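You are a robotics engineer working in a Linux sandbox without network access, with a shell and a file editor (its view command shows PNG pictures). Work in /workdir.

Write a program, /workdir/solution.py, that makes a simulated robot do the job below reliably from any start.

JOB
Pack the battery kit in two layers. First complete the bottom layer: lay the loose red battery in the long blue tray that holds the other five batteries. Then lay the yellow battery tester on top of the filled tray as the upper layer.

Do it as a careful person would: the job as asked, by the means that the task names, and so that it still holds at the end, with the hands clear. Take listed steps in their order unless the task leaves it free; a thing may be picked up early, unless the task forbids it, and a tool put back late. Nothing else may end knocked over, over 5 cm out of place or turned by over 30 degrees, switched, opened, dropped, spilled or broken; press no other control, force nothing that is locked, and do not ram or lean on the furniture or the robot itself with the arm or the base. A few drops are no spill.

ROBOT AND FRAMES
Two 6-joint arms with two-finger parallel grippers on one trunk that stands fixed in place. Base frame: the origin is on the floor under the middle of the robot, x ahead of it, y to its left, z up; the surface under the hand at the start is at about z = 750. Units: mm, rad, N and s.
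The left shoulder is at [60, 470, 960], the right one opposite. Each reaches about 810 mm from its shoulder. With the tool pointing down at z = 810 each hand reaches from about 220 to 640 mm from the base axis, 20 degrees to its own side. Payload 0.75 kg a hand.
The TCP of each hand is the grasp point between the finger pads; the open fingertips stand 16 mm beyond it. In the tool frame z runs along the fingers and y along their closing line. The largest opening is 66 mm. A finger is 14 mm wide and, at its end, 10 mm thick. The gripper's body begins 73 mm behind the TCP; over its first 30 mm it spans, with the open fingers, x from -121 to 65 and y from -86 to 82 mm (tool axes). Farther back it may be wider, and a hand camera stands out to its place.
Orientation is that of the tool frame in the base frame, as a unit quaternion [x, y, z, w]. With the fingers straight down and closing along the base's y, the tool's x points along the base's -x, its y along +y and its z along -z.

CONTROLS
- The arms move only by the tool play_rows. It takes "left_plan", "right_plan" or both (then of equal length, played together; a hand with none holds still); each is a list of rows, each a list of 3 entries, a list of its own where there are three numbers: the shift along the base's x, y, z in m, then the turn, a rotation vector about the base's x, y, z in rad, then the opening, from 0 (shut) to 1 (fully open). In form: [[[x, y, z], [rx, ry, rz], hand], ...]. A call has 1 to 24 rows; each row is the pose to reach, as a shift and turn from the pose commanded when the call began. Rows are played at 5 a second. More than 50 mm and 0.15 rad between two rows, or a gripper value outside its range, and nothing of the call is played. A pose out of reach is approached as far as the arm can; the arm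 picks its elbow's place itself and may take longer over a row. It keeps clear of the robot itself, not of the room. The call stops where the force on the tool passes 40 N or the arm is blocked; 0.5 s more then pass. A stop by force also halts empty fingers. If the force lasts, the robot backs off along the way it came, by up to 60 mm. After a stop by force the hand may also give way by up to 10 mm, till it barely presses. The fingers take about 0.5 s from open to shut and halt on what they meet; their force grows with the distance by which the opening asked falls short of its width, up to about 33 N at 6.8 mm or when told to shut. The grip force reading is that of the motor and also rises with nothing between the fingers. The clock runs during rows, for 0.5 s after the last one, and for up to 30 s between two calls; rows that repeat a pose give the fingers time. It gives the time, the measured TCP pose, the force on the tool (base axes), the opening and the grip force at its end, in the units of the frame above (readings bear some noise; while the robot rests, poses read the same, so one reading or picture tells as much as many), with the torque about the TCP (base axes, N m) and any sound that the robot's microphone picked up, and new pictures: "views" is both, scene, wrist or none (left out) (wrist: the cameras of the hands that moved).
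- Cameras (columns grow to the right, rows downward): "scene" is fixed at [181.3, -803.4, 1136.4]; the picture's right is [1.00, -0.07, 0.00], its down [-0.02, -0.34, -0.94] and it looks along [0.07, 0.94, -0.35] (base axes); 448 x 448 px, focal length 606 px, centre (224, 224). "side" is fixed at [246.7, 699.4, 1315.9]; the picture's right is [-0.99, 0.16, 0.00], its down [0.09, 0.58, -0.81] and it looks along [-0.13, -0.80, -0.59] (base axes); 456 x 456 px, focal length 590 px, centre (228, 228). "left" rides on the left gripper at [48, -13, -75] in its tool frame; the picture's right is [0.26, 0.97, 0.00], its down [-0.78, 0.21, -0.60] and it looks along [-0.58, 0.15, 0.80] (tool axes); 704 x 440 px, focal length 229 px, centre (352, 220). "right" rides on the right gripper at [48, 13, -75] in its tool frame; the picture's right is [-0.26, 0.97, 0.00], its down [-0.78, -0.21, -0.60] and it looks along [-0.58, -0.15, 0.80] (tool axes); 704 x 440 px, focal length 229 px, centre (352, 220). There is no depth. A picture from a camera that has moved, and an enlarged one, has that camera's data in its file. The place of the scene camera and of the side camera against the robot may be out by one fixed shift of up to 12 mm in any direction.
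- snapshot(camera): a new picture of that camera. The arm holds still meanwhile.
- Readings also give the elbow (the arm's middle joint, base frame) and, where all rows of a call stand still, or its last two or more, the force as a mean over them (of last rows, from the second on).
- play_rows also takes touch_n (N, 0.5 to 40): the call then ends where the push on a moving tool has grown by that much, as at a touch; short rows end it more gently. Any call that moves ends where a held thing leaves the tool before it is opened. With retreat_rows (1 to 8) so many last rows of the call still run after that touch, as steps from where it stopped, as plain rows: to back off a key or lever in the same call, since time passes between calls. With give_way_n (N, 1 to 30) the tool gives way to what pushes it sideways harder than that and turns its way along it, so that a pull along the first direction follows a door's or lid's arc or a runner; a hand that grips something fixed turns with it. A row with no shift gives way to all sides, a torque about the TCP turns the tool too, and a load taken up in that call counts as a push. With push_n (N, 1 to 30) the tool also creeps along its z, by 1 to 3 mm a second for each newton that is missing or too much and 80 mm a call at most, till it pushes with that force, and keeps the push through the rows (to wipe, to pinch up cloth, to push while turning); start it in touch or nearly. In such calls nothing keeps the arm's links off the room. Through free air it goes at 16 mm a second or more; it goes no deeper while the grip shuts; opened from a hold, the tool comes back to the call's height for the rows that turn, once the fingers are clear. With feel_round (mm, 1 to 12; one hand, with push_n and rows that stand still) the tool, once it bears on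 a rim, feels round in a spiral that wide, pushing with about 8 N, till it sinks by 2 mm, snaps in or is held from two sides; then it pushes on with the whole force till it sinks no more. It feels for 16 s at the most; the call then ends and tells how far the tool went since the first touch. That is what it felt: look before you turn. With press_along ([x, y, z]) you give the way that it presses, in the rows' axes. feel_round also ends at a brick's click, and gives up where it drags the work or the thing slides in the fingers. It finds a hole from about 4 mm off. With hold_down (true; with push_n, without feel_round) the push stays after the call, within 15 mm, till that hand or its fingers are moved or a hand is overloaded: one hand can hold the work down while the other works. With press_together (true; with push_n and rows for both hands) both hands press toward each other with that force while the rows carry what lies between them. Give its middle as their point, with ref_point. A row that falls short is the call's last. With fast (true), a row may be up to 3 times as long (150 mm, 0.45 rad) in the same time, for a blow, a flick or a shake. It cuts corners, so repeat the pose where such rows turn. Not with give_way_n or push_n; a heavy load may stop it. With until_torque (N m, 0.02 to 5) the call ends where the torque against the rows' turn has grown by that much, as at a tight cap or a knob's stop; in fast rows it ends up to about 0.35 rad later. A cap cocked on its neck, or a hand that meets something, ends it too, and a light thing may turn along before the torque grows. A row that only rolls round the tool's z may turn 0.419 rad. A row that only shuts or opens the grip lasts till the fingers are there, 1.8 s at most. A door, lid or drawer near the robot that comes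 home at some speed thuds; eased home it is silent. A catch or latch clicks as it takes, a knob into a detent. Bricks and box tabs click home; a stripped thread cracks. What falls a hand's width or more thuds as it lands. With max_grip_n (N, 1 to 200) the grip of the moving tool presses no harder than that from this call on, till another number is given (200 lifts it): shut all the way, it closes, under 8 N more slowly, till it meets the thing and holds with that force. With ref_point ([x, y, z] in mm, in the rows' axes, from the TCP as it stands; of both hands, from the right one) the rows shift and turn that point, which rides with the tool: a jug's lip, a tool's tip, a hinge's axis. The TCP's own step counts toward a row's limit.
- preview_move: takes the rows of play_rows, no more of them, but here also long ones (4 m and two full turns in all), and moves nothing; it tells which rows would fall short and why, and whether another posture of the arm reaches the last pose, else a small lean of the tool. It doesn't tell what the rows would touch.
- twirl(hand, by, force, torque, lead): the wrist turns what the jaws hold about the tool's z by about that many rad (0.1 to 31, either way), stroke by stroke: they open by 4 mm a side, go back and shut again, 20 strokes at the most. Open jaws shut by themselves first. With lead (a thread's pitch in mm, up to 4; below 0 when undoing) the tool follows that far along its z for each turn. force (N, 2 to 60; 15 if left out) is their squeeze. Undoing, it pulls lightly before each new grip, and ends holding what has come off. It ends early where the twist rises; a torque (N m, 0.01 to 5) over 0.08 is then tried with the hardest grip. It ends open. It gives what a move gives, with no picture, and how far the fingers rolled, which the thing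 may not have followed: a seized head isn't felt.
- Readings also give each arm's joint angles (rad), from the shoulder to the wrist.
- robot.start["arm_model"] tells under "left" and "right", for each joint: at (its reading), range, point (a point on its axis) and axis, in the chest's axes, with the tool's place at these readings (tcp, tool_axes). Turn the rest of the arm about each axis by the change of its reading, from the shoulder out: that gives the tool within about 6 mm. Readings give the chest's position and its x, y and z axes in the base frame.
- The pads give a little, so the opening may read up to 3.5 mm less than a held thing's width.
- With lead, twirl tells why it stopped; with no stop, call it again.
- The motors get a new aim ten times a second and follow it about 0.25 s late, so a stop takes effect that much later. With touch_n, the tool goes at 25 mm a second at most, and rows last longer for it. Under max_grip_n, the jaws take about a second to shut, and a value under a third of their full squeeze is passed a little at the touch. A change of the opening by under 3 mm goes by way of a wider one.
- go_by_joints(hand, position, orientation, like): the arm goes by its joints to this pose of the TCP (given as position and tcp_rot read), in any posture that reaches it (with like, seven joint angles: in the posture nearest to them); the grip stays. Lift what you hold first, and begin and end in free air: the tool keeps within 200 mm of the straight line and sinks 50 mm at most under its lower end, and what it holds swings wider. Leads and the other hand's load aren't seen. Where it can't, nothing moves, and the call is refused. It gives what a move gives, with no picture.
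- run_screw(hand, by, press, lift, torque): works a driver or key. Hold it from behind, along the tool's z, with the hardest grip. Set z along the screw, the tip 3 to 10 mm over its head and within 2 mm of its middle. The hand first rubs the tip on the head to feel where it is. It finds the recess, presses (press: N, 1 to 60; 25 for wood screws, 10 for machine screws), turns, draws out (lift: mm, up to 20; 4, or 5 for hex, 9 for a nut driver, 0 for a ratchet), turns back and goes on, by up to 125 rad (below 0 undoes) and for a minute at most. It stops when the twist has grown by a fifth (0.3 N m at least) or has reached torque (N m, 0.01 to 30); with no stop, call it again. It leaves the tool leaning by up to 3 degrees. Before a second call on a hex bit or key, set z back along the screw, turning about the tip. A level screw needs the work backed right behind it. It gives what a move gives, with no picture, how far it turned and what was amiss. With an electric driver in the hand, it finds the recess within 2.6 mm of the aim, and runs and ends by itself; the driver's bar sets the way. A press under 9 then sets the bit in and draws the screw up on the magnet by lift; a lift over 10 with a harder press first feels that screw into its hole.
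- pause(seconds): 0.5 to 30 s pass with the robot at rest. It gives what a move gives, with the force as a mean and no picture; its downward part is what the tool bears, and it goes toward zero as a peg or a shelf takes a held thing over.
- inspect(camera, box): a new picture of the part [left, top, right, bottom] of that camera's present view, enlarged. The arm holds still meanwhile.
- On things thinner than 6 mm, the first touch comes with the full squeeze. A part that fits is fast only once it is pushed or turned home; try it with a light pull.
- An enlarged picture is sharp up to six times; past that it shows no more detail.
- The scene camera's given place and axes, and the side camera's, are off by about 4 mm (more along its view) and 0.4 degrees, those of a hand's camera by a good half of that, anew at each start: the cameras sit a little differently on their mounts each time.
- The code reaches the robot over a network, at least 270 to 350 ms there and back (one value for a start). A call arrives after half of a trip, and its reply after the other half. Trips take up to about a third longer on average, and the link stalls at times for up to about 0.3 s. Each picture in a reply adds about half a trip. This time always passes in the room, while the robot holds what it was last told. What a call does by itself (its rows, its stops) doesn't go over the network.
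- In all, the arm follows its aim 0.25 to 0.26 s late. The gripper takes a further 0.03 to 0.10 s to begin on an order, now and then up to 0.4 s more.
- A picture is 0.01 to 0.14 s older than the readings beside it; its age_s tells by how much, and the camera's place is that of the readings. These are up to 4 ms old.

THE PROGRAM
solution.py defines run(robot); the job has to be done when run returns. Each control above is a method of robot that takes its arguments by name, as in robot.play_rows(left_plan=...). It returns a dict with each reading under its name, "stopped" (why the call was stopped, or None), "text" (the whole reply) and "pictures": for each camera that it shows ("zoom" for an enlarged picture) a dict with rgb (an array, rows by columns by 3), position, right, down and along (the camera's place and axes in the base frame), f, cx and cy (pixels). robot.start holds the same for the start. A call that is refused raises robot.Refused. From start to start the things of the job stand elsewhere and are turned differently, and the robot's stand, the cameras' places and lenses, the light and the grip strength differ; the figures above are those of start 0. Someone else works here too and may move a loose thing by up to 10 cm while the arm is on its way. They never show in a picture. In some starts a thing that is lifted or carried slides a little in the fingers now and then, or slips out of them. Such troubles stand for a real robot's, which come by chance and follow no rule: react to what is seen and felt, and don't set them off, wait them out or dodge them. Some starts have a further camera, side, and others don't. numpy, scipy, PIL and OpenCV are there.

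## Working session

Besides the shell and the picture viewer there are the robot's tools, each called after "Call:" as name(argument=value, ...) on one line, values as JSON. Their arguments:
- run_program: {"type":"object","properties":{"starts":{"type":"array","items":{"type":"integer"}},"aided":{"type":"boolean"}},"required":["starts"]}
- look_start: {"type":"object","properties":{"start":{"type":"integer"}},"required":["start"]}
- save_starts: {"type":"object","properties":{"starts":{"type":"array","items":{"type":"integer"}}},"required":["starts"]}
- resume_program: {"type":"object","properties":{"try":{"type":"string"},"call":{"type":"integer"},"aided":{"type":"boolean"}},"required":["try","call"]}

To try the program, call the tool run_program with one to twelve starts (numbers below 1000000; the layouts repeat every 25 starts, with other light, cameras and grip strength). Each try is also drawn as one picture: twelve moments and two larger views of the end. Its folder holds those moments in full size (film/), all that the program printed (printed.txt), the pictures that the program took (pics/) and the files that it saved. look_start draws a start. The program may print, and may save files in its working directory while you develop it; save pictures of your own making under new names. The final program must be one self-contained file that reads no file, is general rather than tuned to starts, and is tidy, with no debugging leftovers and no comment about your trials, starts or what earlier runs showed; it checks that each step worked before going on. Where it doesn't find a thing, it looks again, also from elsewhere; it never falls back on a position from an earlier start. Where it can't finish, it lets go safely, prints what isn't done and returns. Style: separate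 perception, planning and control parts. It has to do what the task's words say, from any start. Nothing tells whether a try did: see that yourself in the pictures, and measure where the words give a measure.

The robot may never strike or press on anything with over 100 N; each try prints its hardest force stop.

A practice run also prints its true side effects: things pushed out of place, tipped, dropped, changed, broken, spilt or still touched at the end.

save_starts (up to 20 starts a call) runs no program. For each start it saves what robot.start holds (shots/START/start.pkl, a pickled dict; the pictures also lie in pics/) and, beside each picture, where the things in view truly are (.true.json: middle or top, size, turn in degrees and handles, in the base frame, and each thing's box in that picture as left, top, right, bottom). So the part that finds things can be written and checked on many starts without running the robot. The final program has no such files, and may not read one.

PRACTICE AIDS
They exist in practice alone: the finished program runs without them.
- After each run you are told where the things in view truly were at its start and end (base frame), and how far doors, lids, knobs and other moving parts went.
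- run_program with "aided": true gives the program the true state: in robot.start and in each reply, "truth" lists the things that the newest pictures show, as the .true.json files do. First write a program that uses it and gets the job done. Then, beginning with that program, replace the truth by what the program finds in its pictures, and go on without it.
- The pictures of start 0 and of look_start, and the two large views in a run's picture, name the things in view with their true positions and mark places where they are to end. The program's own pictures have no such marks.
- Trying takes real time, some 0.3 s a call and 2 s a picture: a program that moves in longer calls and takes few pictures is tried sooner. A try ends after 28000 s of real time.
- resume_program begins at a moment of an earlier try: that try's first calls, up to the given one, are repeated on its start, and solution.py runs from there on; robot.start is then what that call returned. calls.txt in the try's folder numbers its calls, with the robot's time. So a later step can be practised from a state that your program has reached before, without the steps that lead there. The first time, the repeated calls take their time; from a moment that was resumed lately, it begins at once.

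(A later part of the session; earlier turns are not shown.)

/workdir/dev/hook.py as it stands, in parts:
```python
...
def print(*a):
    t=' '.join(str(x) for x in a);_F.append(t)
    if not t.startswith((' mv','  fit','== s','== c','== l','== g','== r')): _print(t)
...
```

View /workdir/runs/019_start22/film.png

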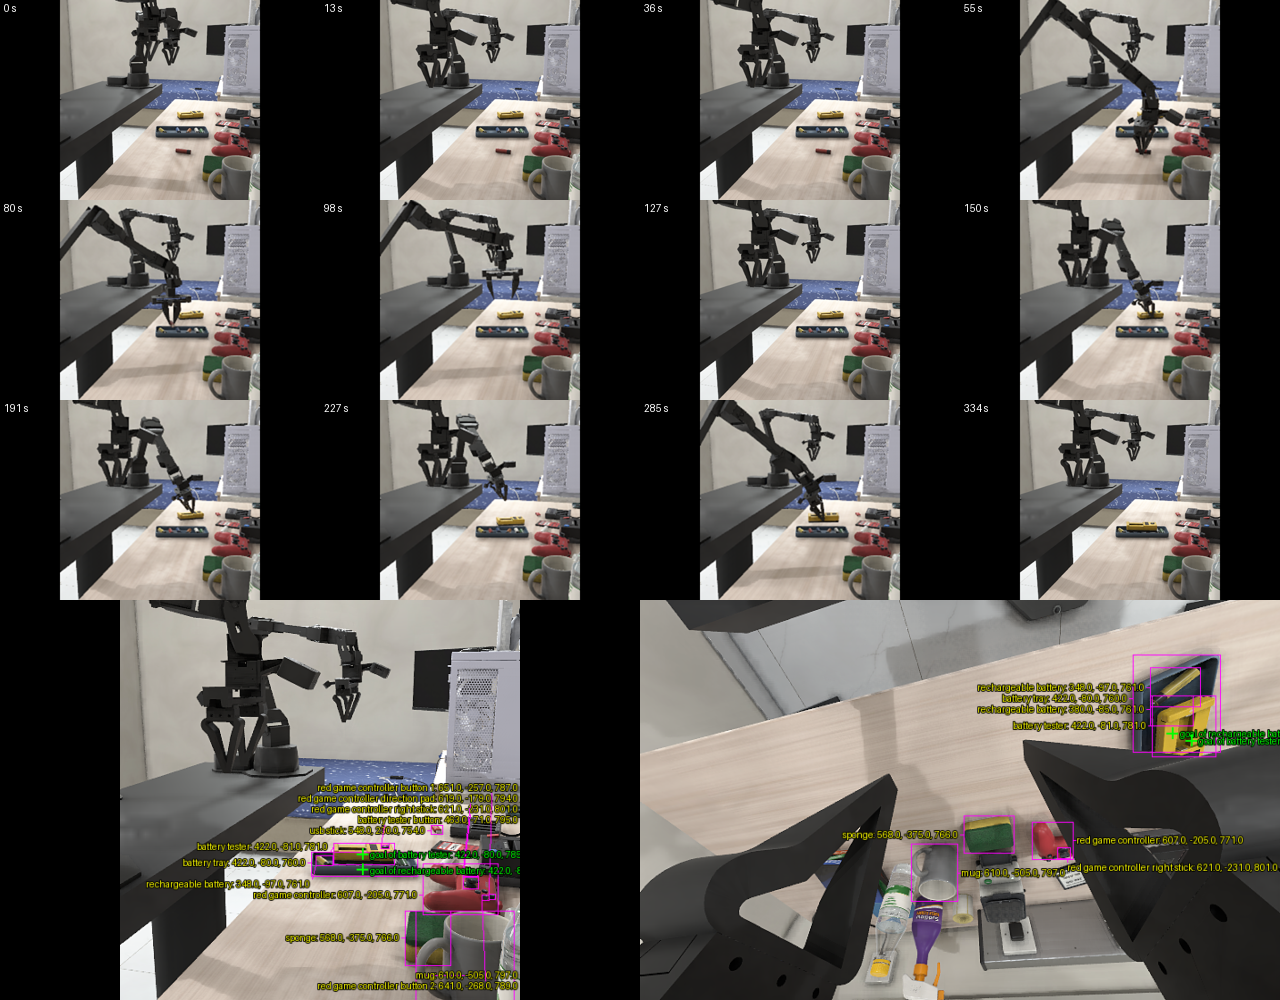

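```bash
cd /workdir && ls runs/019_start21/pics | tail -4; python3 - <<'EOF'
import glob,cv2,numpy as np
ims=[]
for d in sorted(glob.glob('runs/019_*')):
    f=sorted(x for x in glob.glob(d+'/pics/*zoom*.png'))[-2]
    im=cv2.imread(f);s=300/im.shape[0];im=cv2.resize(im,None,fx=s,fy=s)
    c=np.zeros((300,480,3),np.uint8);w=min(480,im.shape[1]);c[:,:w]=im[:300,:w];cv2.putText(c,d[5:],(6,18),0,.6,(0,0,255),2);ims.append(c)
ims.append(ims[0]*0)
cv2.imwrite('pics/end019.png',np.vstack([np.hstack(ims[:3]),np.hstack(ims[3:])]))
EOF
```

```text
139_left.json
139_left.png
140_zoom.json
140_zoom.png
```

View /workdir/pics/end019.png

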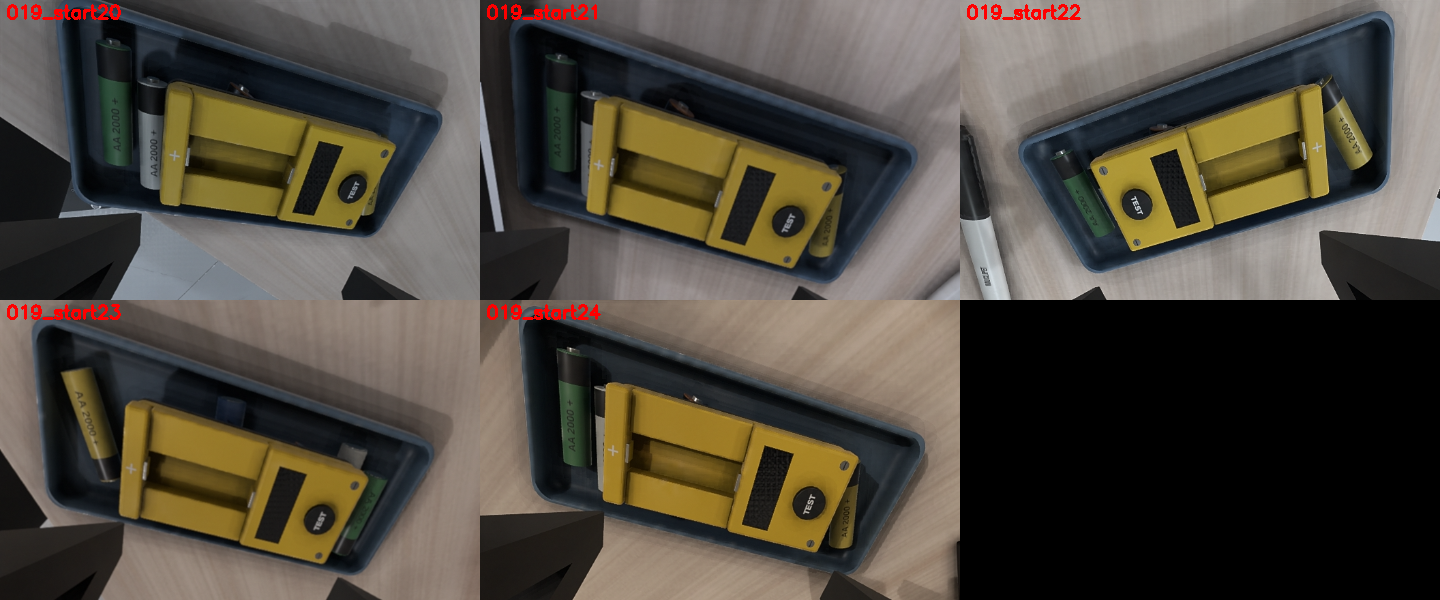

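Call:
run_program(starts=[1018,2044,3100,40747,512323])

```text
start 1018: the program ran to its end; ended at 271 s after 146 calls; force stops 0; side effects: none; picture: runs/020_start1018/film.png
truly, at the start (base frame, mm): rechargeable battery middle [225.0, -198.0, 757.0], turned -146.0 degrees; battery tray top [305.0, -92.0, 753.0], turned -166.0 degrees; battery tester middle [309.0, 266.0, 763.0], turned 123.0 degrees; battery tray middle [305.0, -92.0, 760.0], turned -166.0 degrees; solid state drive middle [500.0, 85.0, 753.0], turned -104.0 degrees; usb stick middle [448.0, 230.0, 754.0], turned -74.0 degrees; battery tester button middle [344.0, 289.0, 778.0], slid to -0.0 (shut 0.0, open 2.0); red game controller right stick middle [521.0, -231.0, 801.0], turned to 0.0 degrees (shut -22.0, open 22.0); red game controller direction pad middle [519.0, -179.0, 794.0], slid to -0.0 (shut 0.0, open 2.0); duplicator power switch middle [564.0, 1.0, 810.0], turned to -9.0 degrees (shut -9.0, open 9.0); battery charger middle [540.0, 230.0, 763.0], turned -96.0 degrees; rechargeable battery middle [332.0, -89.0, 761.0], turned 177.0 degrees; rechargeable battery middle [383.0, -79.0, 761.0], turned -164.0 degrees; rechargeable battery middle [363.0, -74.0, 761.0], turned -162.0 degrees; rechargeable battery middle [292.0, -88.0, 761.0], turned -160.0 degrees; red game controller left stick middle [543.0, -153.0, 796.0], turned to 0.0 degrees (shut -22.0, open 22.0)
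truly, at the end (base frame, mm): rechargeable battery middle [267.0, -97.0, 761.0], turned -156.0 degrees; battery tray top [305.0, -92.0, 753.0], turned -166.0 degrees; battery tester middle [308.0, -93.0, 781.0], turned 103.0 degrees; battery tray middle [305.0, -92.0, 760.0], turned -166.0 degrees; sponge middle [468.0, -375.0, 766.0]; mug middle [510.0, -505.0, 797.0], turned -150.0 degrees; usb stick middle [448.0, 230.0, 754.0], turned -74.0 degrees; print button middle [582.0, -396.0, 803.0], slid to -0.0 (shut 0.0, open 2.0); battery tester button middle [349.0, -83.0, 795.0], slid to -0.0 (shut 0.0, open 2.0); rechargeable battery middle [234.0, -108.0, 761.0], turned -142.0 degrees; red game controller direction pad middle [519.0, -179.0, 794.0], slid to -0.0 (shut 0.0, open 2.0); red game controller middle [507.0, -205.0, 771.0], turned -90.0 degrees; lid middle [570.0, -605.0, 960.0], turned -90.0 degrees; rechargeable battery middle [297.0, -86.0, 761.0], turned -160.0 degrees; rechargeable battery middle [332.0, -89.0, 761.0], turned 177.0 degrees; battery charger middle [540.0, 230.0, 763.0], turned -96.0 degrees
truly, parts that move: battery tester button slides from 0 (shut) to 2 (open) mm: -0 at the start, -0 to -0 on the way, -0 at the end; red game controller right stick turns from -22 (shut) to 22 (open) degrees: 0 at the start, 0 to 0 on the way, 0 at the end; red game controller direction pad slides from 0 (shut) to 2 (open) mm: -0 at the start, -0 to -0 on the way, -0 at the end; duplicator power switch turns from -9 (shut) to 9 (open) degrees: -9 at the start, -9 to -9 on the way, -9 at the end; red game controller left stick turns from -22 (shut) to 22 (open) degrees: 0 at the start, 0 to 0 on the way, 0 at the end; clone button slides from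 0 (shut) to 2 (open) mm: -0 at the start, -0 to -0 on the way, -0 at the end; print button slides from 0 (shut) to 2 (open) mm: -0 at the start, -0 to -0 on the way, -0 at the end; red game controller button 3 slides from 0 (shut) to 2 (open) mm: -0 at the start, -0 to -0 on the way, -0 at the end
Starting over: the tester is no longer seen where it was.
The kit is packed.

start 2044: the program ran to its end; ended at 239 s after 130 calls; force stops 0; side effects: none; picture: runs/020_start2044/film.png
truly, at the start (base frame, mm): rechargeable battery middle [399.0, -263.0, 757.0], turned -21.0 degrees; battery tray top [335.0, -76.0, 753.0], turned 60.0 degrees; battery tester middle [249.0, 181.0, 763.0], turned 136.0 degrees; battery tray middle [335.0, -76.0, 760.0], turned 60.0 degrees; rechargeable battery middle [373.0, -14.0, 761.0], turned 84.0 degrees; battery tester button middle [278.0, 211.0, 778.0], slid to -0.0 (shut 0.0, open 2.0); red game controller right stick middle [521.0, -231.0, 801.0], turned to 0.0 degrees (shut -22.0, open 22.0); rechargeable battery middle [347.0, -69.0, 761.0], turned 66.0 degrees; rechargeable battery middle [290.0, -142.0, 761.0], turned 62.0 degrees; rechargeable battery middle [308.0, -131.0, 761.0], turned 64.0 degrees; solid state drive middle [500.0, 85.0, 753.0], turned -104.0 degrees; red game controller direction pad middle [519.0, -179.0, 794.0], slid to -0.0 (shut 0.0, open 2.0); duplicator power switch middle [564.0, 1.0, 810.0], turned to -9.0 degrees (shut -9.0, open 9.0); rechargeable battery middle [319.0, -98.0, 761.0], turned 43.0 degrees; marker pen middle [475.0, -40.0, 759.0], turned -102.0 degrees; usb stick middle [448.0, 230.0, 754.0], turned -74.0 degrees
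truly, at the end (base frame, mm): rechargeable battery middle [359.0, -43.0, 761.0], turned -105.0 degrees; battery tray top [335.0, -76.0, 753.0], turned 60.0 degrees; battery tester middle [335.0, -77.0, 781.0], turned 150.0 degrees; battery tray middle [335.0, -76.0, 760.0], turned 60.0 degrees; sponge middle [468.0, -375.0, 766.0]; usb stick middle [448.0, 230.0, 754.0], turned -74.0 degrees; mug middle [510.0, -505.0, 797.0], turned -150.0 degrees; red game controller right stick middle [521.0, -231.0, 801.0], turned to 0.0 degrees (shut -22.0, open 22.0); rechargeable battery middle [290.0, -142.0, 761.0], turned 62.0 degrees; rechargeable battery middle [308.0, -132.0, 761.0], turned 63.0 degrees; print button middle [582.0, -396.0, 803.0], slid to -0.0 (shut 0.0, open 2.0); lid middle [570.0, -605.0, 960.0], turned -90.0 degrees; red game controller direction pad middle [519.0, -179.0, 794.0], slid to -0.0 (shut 0.0, open 2.0); red game controller middle [507.0, -205.0, 771.0], turned -90.0 degrees; rechargeable battery middle [319.0, -98.0, 761.0], turned 43.0 degrees; battery charger middle [540.0, 230.0, 763.0], turned -96.0 degrees
truly, parts that move: battery tester button slides from 0 (shut) to 2 (open) mm: -0 at the start, -0 to -0 on the way, -0 at the end; red game controller right stick turns from -22 (shut) to 22 (open) degrees: 0 at the start, 0 to 0 on the way, 0 at the end; red game controller direction pad slides from 0 (shut) to 2 (open) mm: -0 at the start, -0 to -0 on the way, -0 at the end; duplicator power switch turns from -9 (shut) to 9 (open) degrees: -9 at the start, -9 to -9 on the way, -9 at the end; red game controller left stick turns from -22 (shut) to 22 (open) degrees: 0 at the start, 0 to 0 on the way, 0 at the end; clone button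 slides from 0 (shut) to 2 (open) mm: -0 at the start, -0 to -0 on the way, -0 at the end; print button slides from 0 (shut) to 2 (open) mm: -0 at the start, -0 to -0 on the way, -0 at the end; red game controller button 2 slides from 0 (shut) to 2 (open) mm: -0 at the start, -0 to -0 on the way, -0 at the end
Starting over: the tester is no longer seen where it was.
The kit is packed.

start 3100: the program ran to its end; ended at 195 s after 103 calls; force stops 0; side effects: none; picture: runs/020_start3100/film.png
truly, at the start (base frame, mm): rechargeable battery middle [360.0, -300.0, 757.0], turned 130.0 degrees; battery tray top [309.0, -61.0, 753.0], turned 26.0 degrees; battery tester middle [249.0, 235.0, 763.0], turned 1.0 degrees; battery tray middle [309.0, -61.0, 760.0], turned 26.0 degrees; red game controller right stick middle [521.0, -181.0, 801.0], turned to 0.0 degrees (shut -22.0, open 22.0); red game controller button 3 middle [530.0, -207.0, 791.0], slid to -0.0 (shut 0.0, open 2.0); red game controller button 2 middle [541.0, -218.0, 789.0], slid to -0.0 (shut 0.0, open 2.0); red game controller button 4 middle [541.0, -196.0, 789.0], slid to -0.0 (shut 0.0, open 2.0); red game controller home button middle [530.0, -155.0, 791.0], slid to -0.0 (shut 0.0, open 2.0); red game controller button 1 middle [552.0, -207.0, 787.0], slid to -0.0 (shut 0.0, open 2.0); red game controller direction pad middle [519.0, -129.0, 794.0], slid to -0.0 (shut 0.0, open 2.0); sponge middle [468.0, -325.0, 766.0]; red game controller middle [507.0, -155.0, 771.0], turned -90.0 degrees; red game controller right shoulder button middle [564.0, -204.0, 773.0], slid to -0.0 (shut 0.0, open 2.0); red game controller left stick middle [543.0, -103.0, 796.0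], turned to 0.0 degrees (shut -22.0, open 22.0); print button middle [582.0, -346.0, 803.0], slid to -0.0 (shut 0.0, open 2.0)
truly, at the end (base frame, mm): rechargeable battery middle [350.0, -49.0, 761.0], turned -144.0 degrees; battery tray top [309.0, -61.0, 753.0], turned 26.0 degrees; battery tester middle [312.0, -59.0, 780.0], turned -64.0 degrees; battery tray middle [309.0, -61.0, 760.0], turned 26.0 degrees; sponge middle [468.0, -325.0, 766.0]; usb stick middle [448.0, 280.0, 754.0], turned -74.0 degrees; mug middle [510.0, -455.0, 797.0], turned -150.0 degrees; lid middle [570.0, -555.0, 960.0], turned -90.0 degrees; print button middle [582.0, -346.0, 803.0], slid to -0.0 (shut 0.0, open 2.0); battery charger middle [540.0, 280.0, 763.0], turned -96.0 degrees; battery tester button middle [274.0, -78.0, 795.0], slid to -0.0 (shut 0.0, open 2.0); red game controller button 3 middle [530.0, -207.0, 791.0], slid to -0.0 (shut 0.0, open 2.0); red game controller right stick middle [521.0, -181.0, 801.0], turned to 0.0 degrees (shut -22.0, open 22.0); red game controller button 2 middle [541.0, -218.0, 789.0], slid to -0.0 (shut 0.0, open 2.0); water bottle middle [570.0, -555.0, 856.0], turned -90.0 degrees; rechargeable battery middle [256.0, -91.0, 761.0], turned 30.0 degrees
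truly, parts that move: red game controller right stick turns from -22 (shut) to 22 (open) degrees: 0 at the start, 0 to 0 on the way, 0 at the end; red game controller button 3 slides from 0 (shut) to 2 (open) mm: -0 at the start, -0 to -0 on the way, -0 at the end; red game controller button 2 slides from 0 (shut) to 2 (open) mm: -0 at the start, -0 to -0 on the way, -0 at the end; red game controller button 4 slides from 0 (shut) to 2 (open) mm: -0 at the start, -0 to -0 on the way, -0 at the end; red game controller home button slides from 0 (shut) to 2 (open) mm: -0 at the start, -0 to -0 on the way, -0 at the end; red game controller button 1 slides from 0 (shut) to 2 (open) mm: -0 at the start, -0 to -0 on the way, -0 at the end; red game controller direction pad slides from 0 (shut) to 2 (open) mm: -0 at the start, -0 to -0 on the way, -0 at the end; red game controller right shoulder button slides from 0 (shut) to 2 (open) mm: -0 at the start, -0 to -0 on the way, -0 at the end
The kit is packed.

start 40747: the program ran to its end; ended at 294 s after 159 calls; force stops 0; side effects: none; picture: runs/020_start40747/film.png
truly, at the start (base frame, mm): rechargeable battery middle [460.0, -258.0, 757.0], turned -95.0 degrees; battery tray top [422.0, -80.0, 753.0], turned -166.0 degrees; battery tester middle [422.0, 155.0, 763.0], turned 115.0 degrees; battery tray middle [422.0, -80.0, 760.0], turned -166.0 degrees; sponge middle [568.0, -375.0, 766.0]; red game controller right stick middle [621.0, -231.0, 801.0], turned to 0.0 degrees (shut -22.0, open 22.0); red game controller button 3 middle [630.0, -257.0, 791.0], slid to -0.0 (shut 0.0, open 2.0); red game controller button 2 middle [641.0, -268.0, 789.0], slid to -0.0 (shut 0.0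, open 2.0); red game controller button 4 middle [641.0, -246.0, 789.0], slid to -0.0 (shut 0.0, open 2.0); red game controller button 1 middle [651.0, -257.0, 787.0], slid to -0.0 (shut 0.0, open 2.0); red game controller home button middle [630.0, -205.0, 791.0], slid to -0.0 (shut 0.0, open 2.0); red game controller direction pad middle [619.0, -179.0, 794.0], slid to -0.0 (shut 0.0, open 2.0); red game controller middle [607.0, -205.0, 771.0], turned -90.0 degrees; print button middle [682.0, -396.0, 803.0], slid to -0.0 (shut 0.0, open 2.0); mug middle [610.0, -505.0, 797.0], turned -150.0 degrees; battery tester button middle [460.0, 173.0, 778.0], slid to -0.0 (shut 0.0, open 2.0)
truly, at the end (base frame, mm): rechargeable battery middle [380.0, -85.0, 761.0], turned 24.0 degrees; battery tray top [422.0, -80.0, 753.0], turned -166.0 degrees; battery tester middle [423.0, -81.0, 781.0], turned -76.0 degrees; battery tray middle [422.0, -80.0, 760.0], turned -166.0 degrees; battery tester button middle [383.0, -91.0, 796.0], slid to -0.0 (shut 0.0, open 2.0); sponge middle [568.0, -375.0, 766.0]; rechargeable battery middle [350.0, -96.0, 761.0], turned -144.0 degrees; usb stick middle [548.0, 230.0, 754.0], turned -74.0 degrees; rechargeable battery middle [410.0, -76.0, 761.0], turned -160.0 degrees; mug middle [610.0, -505.0, 797.0], turned -150.0 degrees; red game controller right stick middle [621.0, -231.0, 801.0], turned to 0.0 degrees (shut -22.0, open 22.0); rechargeable battery middle [449.0, -77.0, 761.0], turned 177.0 degrees; red game controller home button middle [630.0, -205.0, 791.0], slid to -0.0 (shut 0.0, open 2.0); red game controller direction pad middle [619.0, -179.0, 794.0], slid to -0.0 (shut 0.0, open 2.0); red game controller middle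 [607.0, -205.0, 771.0], turned -90.0 degrees; print button middle [682.0, -396.0, 803.0], slid to -0.0 (shut 0.0, open 2.0)
truly, parts that move: red game controller right stick turns from -22 (shut) to 22 (open) degrees: 0 at the start, 0 to 0 on the way, 0 at the end; red game controller button 3 slides from 0 (shut) to 2 (open) mm: -0 at the start, -0 to -0 on the way, -0 at the end; red game controller button 2 slides from 0 (shut) to 2 (open) mm: -0 at the start, -0 to -0 on the way, -0 at the end; red game controller button 4 slides from 0 (shut) to 2 (open) mm: -0 at the start, -0 to -0 on the way, -0 at the end; red game controller button 1 slides from 0 (shut) to 2 (open) mm: -0 at the start, -0 to -0 on the way, -0 at the end; red game controller home button slides from 0 (shut) to 2 (open) mm: -0 at the start, -0 to -0 on the way, -0 at the end; red game controller direction pad slides from 0 (shut) to 2 (open) mm: -0 at the start, -0 to -0 on the way, -0 at the end; print button slides from 0 (shut) to 2 (open) mm: -0 at the start, -0 to -0 on the way, -0 at the end
Starting over: the right hand is better placed for the tester.
The kit is packed.

start 512323: the program ran to its end; ended at 201 s after 102 calls; force stops 0; side effects: none; picture: runs/020_start512323/film.png
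truly, at the start (base frame, mm): rechargeable battery middle [366.0, -134.0, 757.0], turned -108.0 degrees; battery tray top [395.0, 20.0, 753.0], turned 149.0 degrees; battery tester middle [387.0, 203.0, 763.0], turned 120.0 degrees; battery tray middle [395.0, 20.0, 760.0], turned 149.0 degrees; rechargeable battery middle [416.0, 3.0, 761.0], turned 132.0 degrees; rechargeable battery middle [388.0, 32.0, 761.0], turned 155.0 degrees; rechargeable battery middle [459.0, -27.0, 761.0], turned 151.0 degrees; rechargeable battery middle [449.0, -9.0, 761.0], turned 153.0 degrees; rechargeable battery middle [334.0, 59.0, 761.0], turned 173.0 degrees; battery tester button middle [424.0, 224.0, 778.0], slid to -0.0 (shut 0.0, open 2.0); red game controller direction pad middle [619.0, -129.0, 794.0], slid to -0.0 (shut 0.0, open 2.0); marker pen middle [575.0, 10.0, 759.0], turned -102.0 degrees; red game controller right stick middle [621.0, -181.0, 801.0], turned to 0.0 degrees (shut -22.0, open 22.0); red game controller left stick middle [643.0, -103.0, 796.0], turned to 0.0 degrees (shut -22.0, open 22.0); red game controller middle [607.0, -155.0, 771.0], turned -90.0 degrees; clone button middle [660.0, -50.0, 811.0], slid to -0.0 (shut 0.0, open 2.0)
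truly, at the end (base frame, mm): rechargeable battery middle [362.0, 47.0, 761.0], turned -22.0 degrees; battery tray top [395.0, 20.0, 753.0], turned 149.0 degrees; battery tester middle [394.0, 21.0, 781.0], turned 58.0 degrees; battery tray middle [395.0, 20.0, 760.0], turned 149.0 degrees; sponge middle [568.0, -325.0, 766.0]; mug middle [610.0, -455.0, 797.0], turned -150.0 degrees; rechargeable battery middle [334.0, 59.0, 761.0], turned 173.0 degrees; lid middle [670.0, -555.0, 960.0], turned -90.0 degrees; red game controller right stick middle [621.0, -181.0, 801.0], turned to 0.0 degrees (shut -22.0, open 22.0); rechargeable battery middle [390.0, 31.0, 761.0], turned 153.0 degrees; red game controller button 2 middle [641.0, -218.0, 789.0], slid to -0.0 (shut 0.0, open 2.0); print button middle [682.0, -346.0, 803.0], slid to -0.0 (shut 0.0, open 2.0)
truly, parts that move: battery tester button slides from 0 (shut) to 2 (open) mm: -0 at the start, -0 to -0 on the way, -0 at the end; red game controller direction pad slides from 0 (shut) to 2 (open) mm: -0 at the start, -0 to -0 on the way, -0 at the end; red game controller right stick turns from -22 (shut) to 22 (open) degrees: 0 at the start, 0 to 0 on the way, 0 at the end; red game controller left stick turns from -22 (shut) to 22 (open) degrees: 0 at the start, 0 to 0 on the way, 0 at the end; clone button slides from 0 (shut) to 2 (open) mm: -0 at the start, -0 to -0 on the way, -0 at the end; print button slides from 0 (shut) to 2 (open) mm: -0 at the start, -0 to -0 on the way, -0 at the end; duplicator power switch turns from -9 (shut) to 9 (open) degrees: -9 at the start, -9 to -9 on the way, -9 at the end; red game controller button 2 slides from 0 (shut) to 2 (open) mm: -0 at the start, -0 to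 -0 on the way, -0 at the end
The kit is packed.
```

```bash
cd /workdir && cmp solution.py dev/final_v1.py && echo same && python3 - <<'EOF'
import glob,cv2,numpy as np
ims=[]
for d in sorted(glob.glob('runs/020_*')):
    f=sorted(x for x in glob.glob(d+'/pics/*zoom*.png'))[-2]
    im=cv2.imread(f);s=200/im.shape[0];im=cv2.resize(im,None,fx=s,fy=s)
    c=np.zeros((200,312,3),np.uint8);w=min(312,im.shape[1]);c[:,:w]=im[:200,:w];cv2.putText(c,d[9:],(6,18),0,.6,(0,0,255),2);ims.append(c)
rows=[np.hstack(ims)]
for r in('019_start23','020_start1018','020_start2044','020_start40747'):
    fs=sorted(glob.glob(f'runs/{r}/film/*.png'));print(r,len(fs))
    fs=[fs[i] for i in(0,6,7,8,9,10)] 
    row=np.hstack([cv2.resize(cv2.imread(f),(260,260),interpolation=cv2.INTER_AREA) for f in fs]);cv2.putText(row,r[4:],(6,18),0,.6,(0,0,255),2);rows.append(row)
cv2.imwrite('pics/end020.png',np.vstack(rows))
EOF
```

```text
same
019_start23 12
020_start1018 12
020_start2044 12
020_start40747 12
```

View /workdir/pics/end020.png

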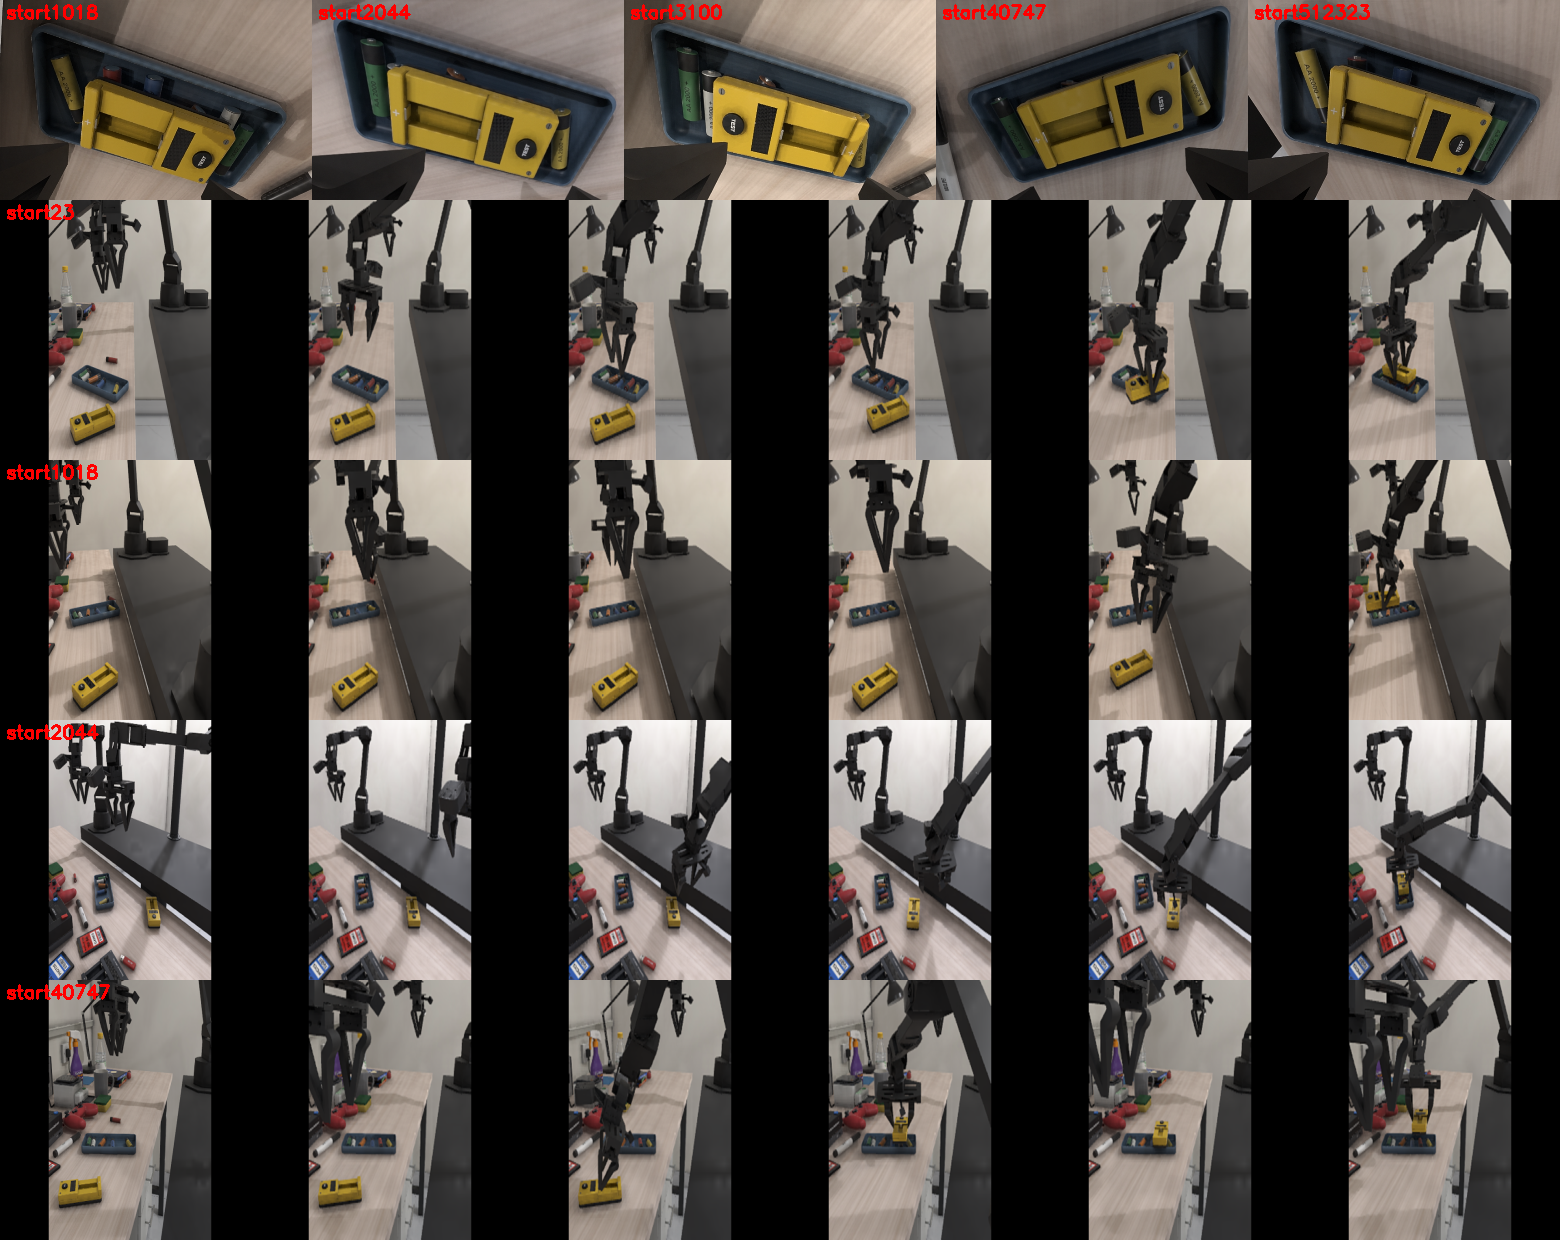

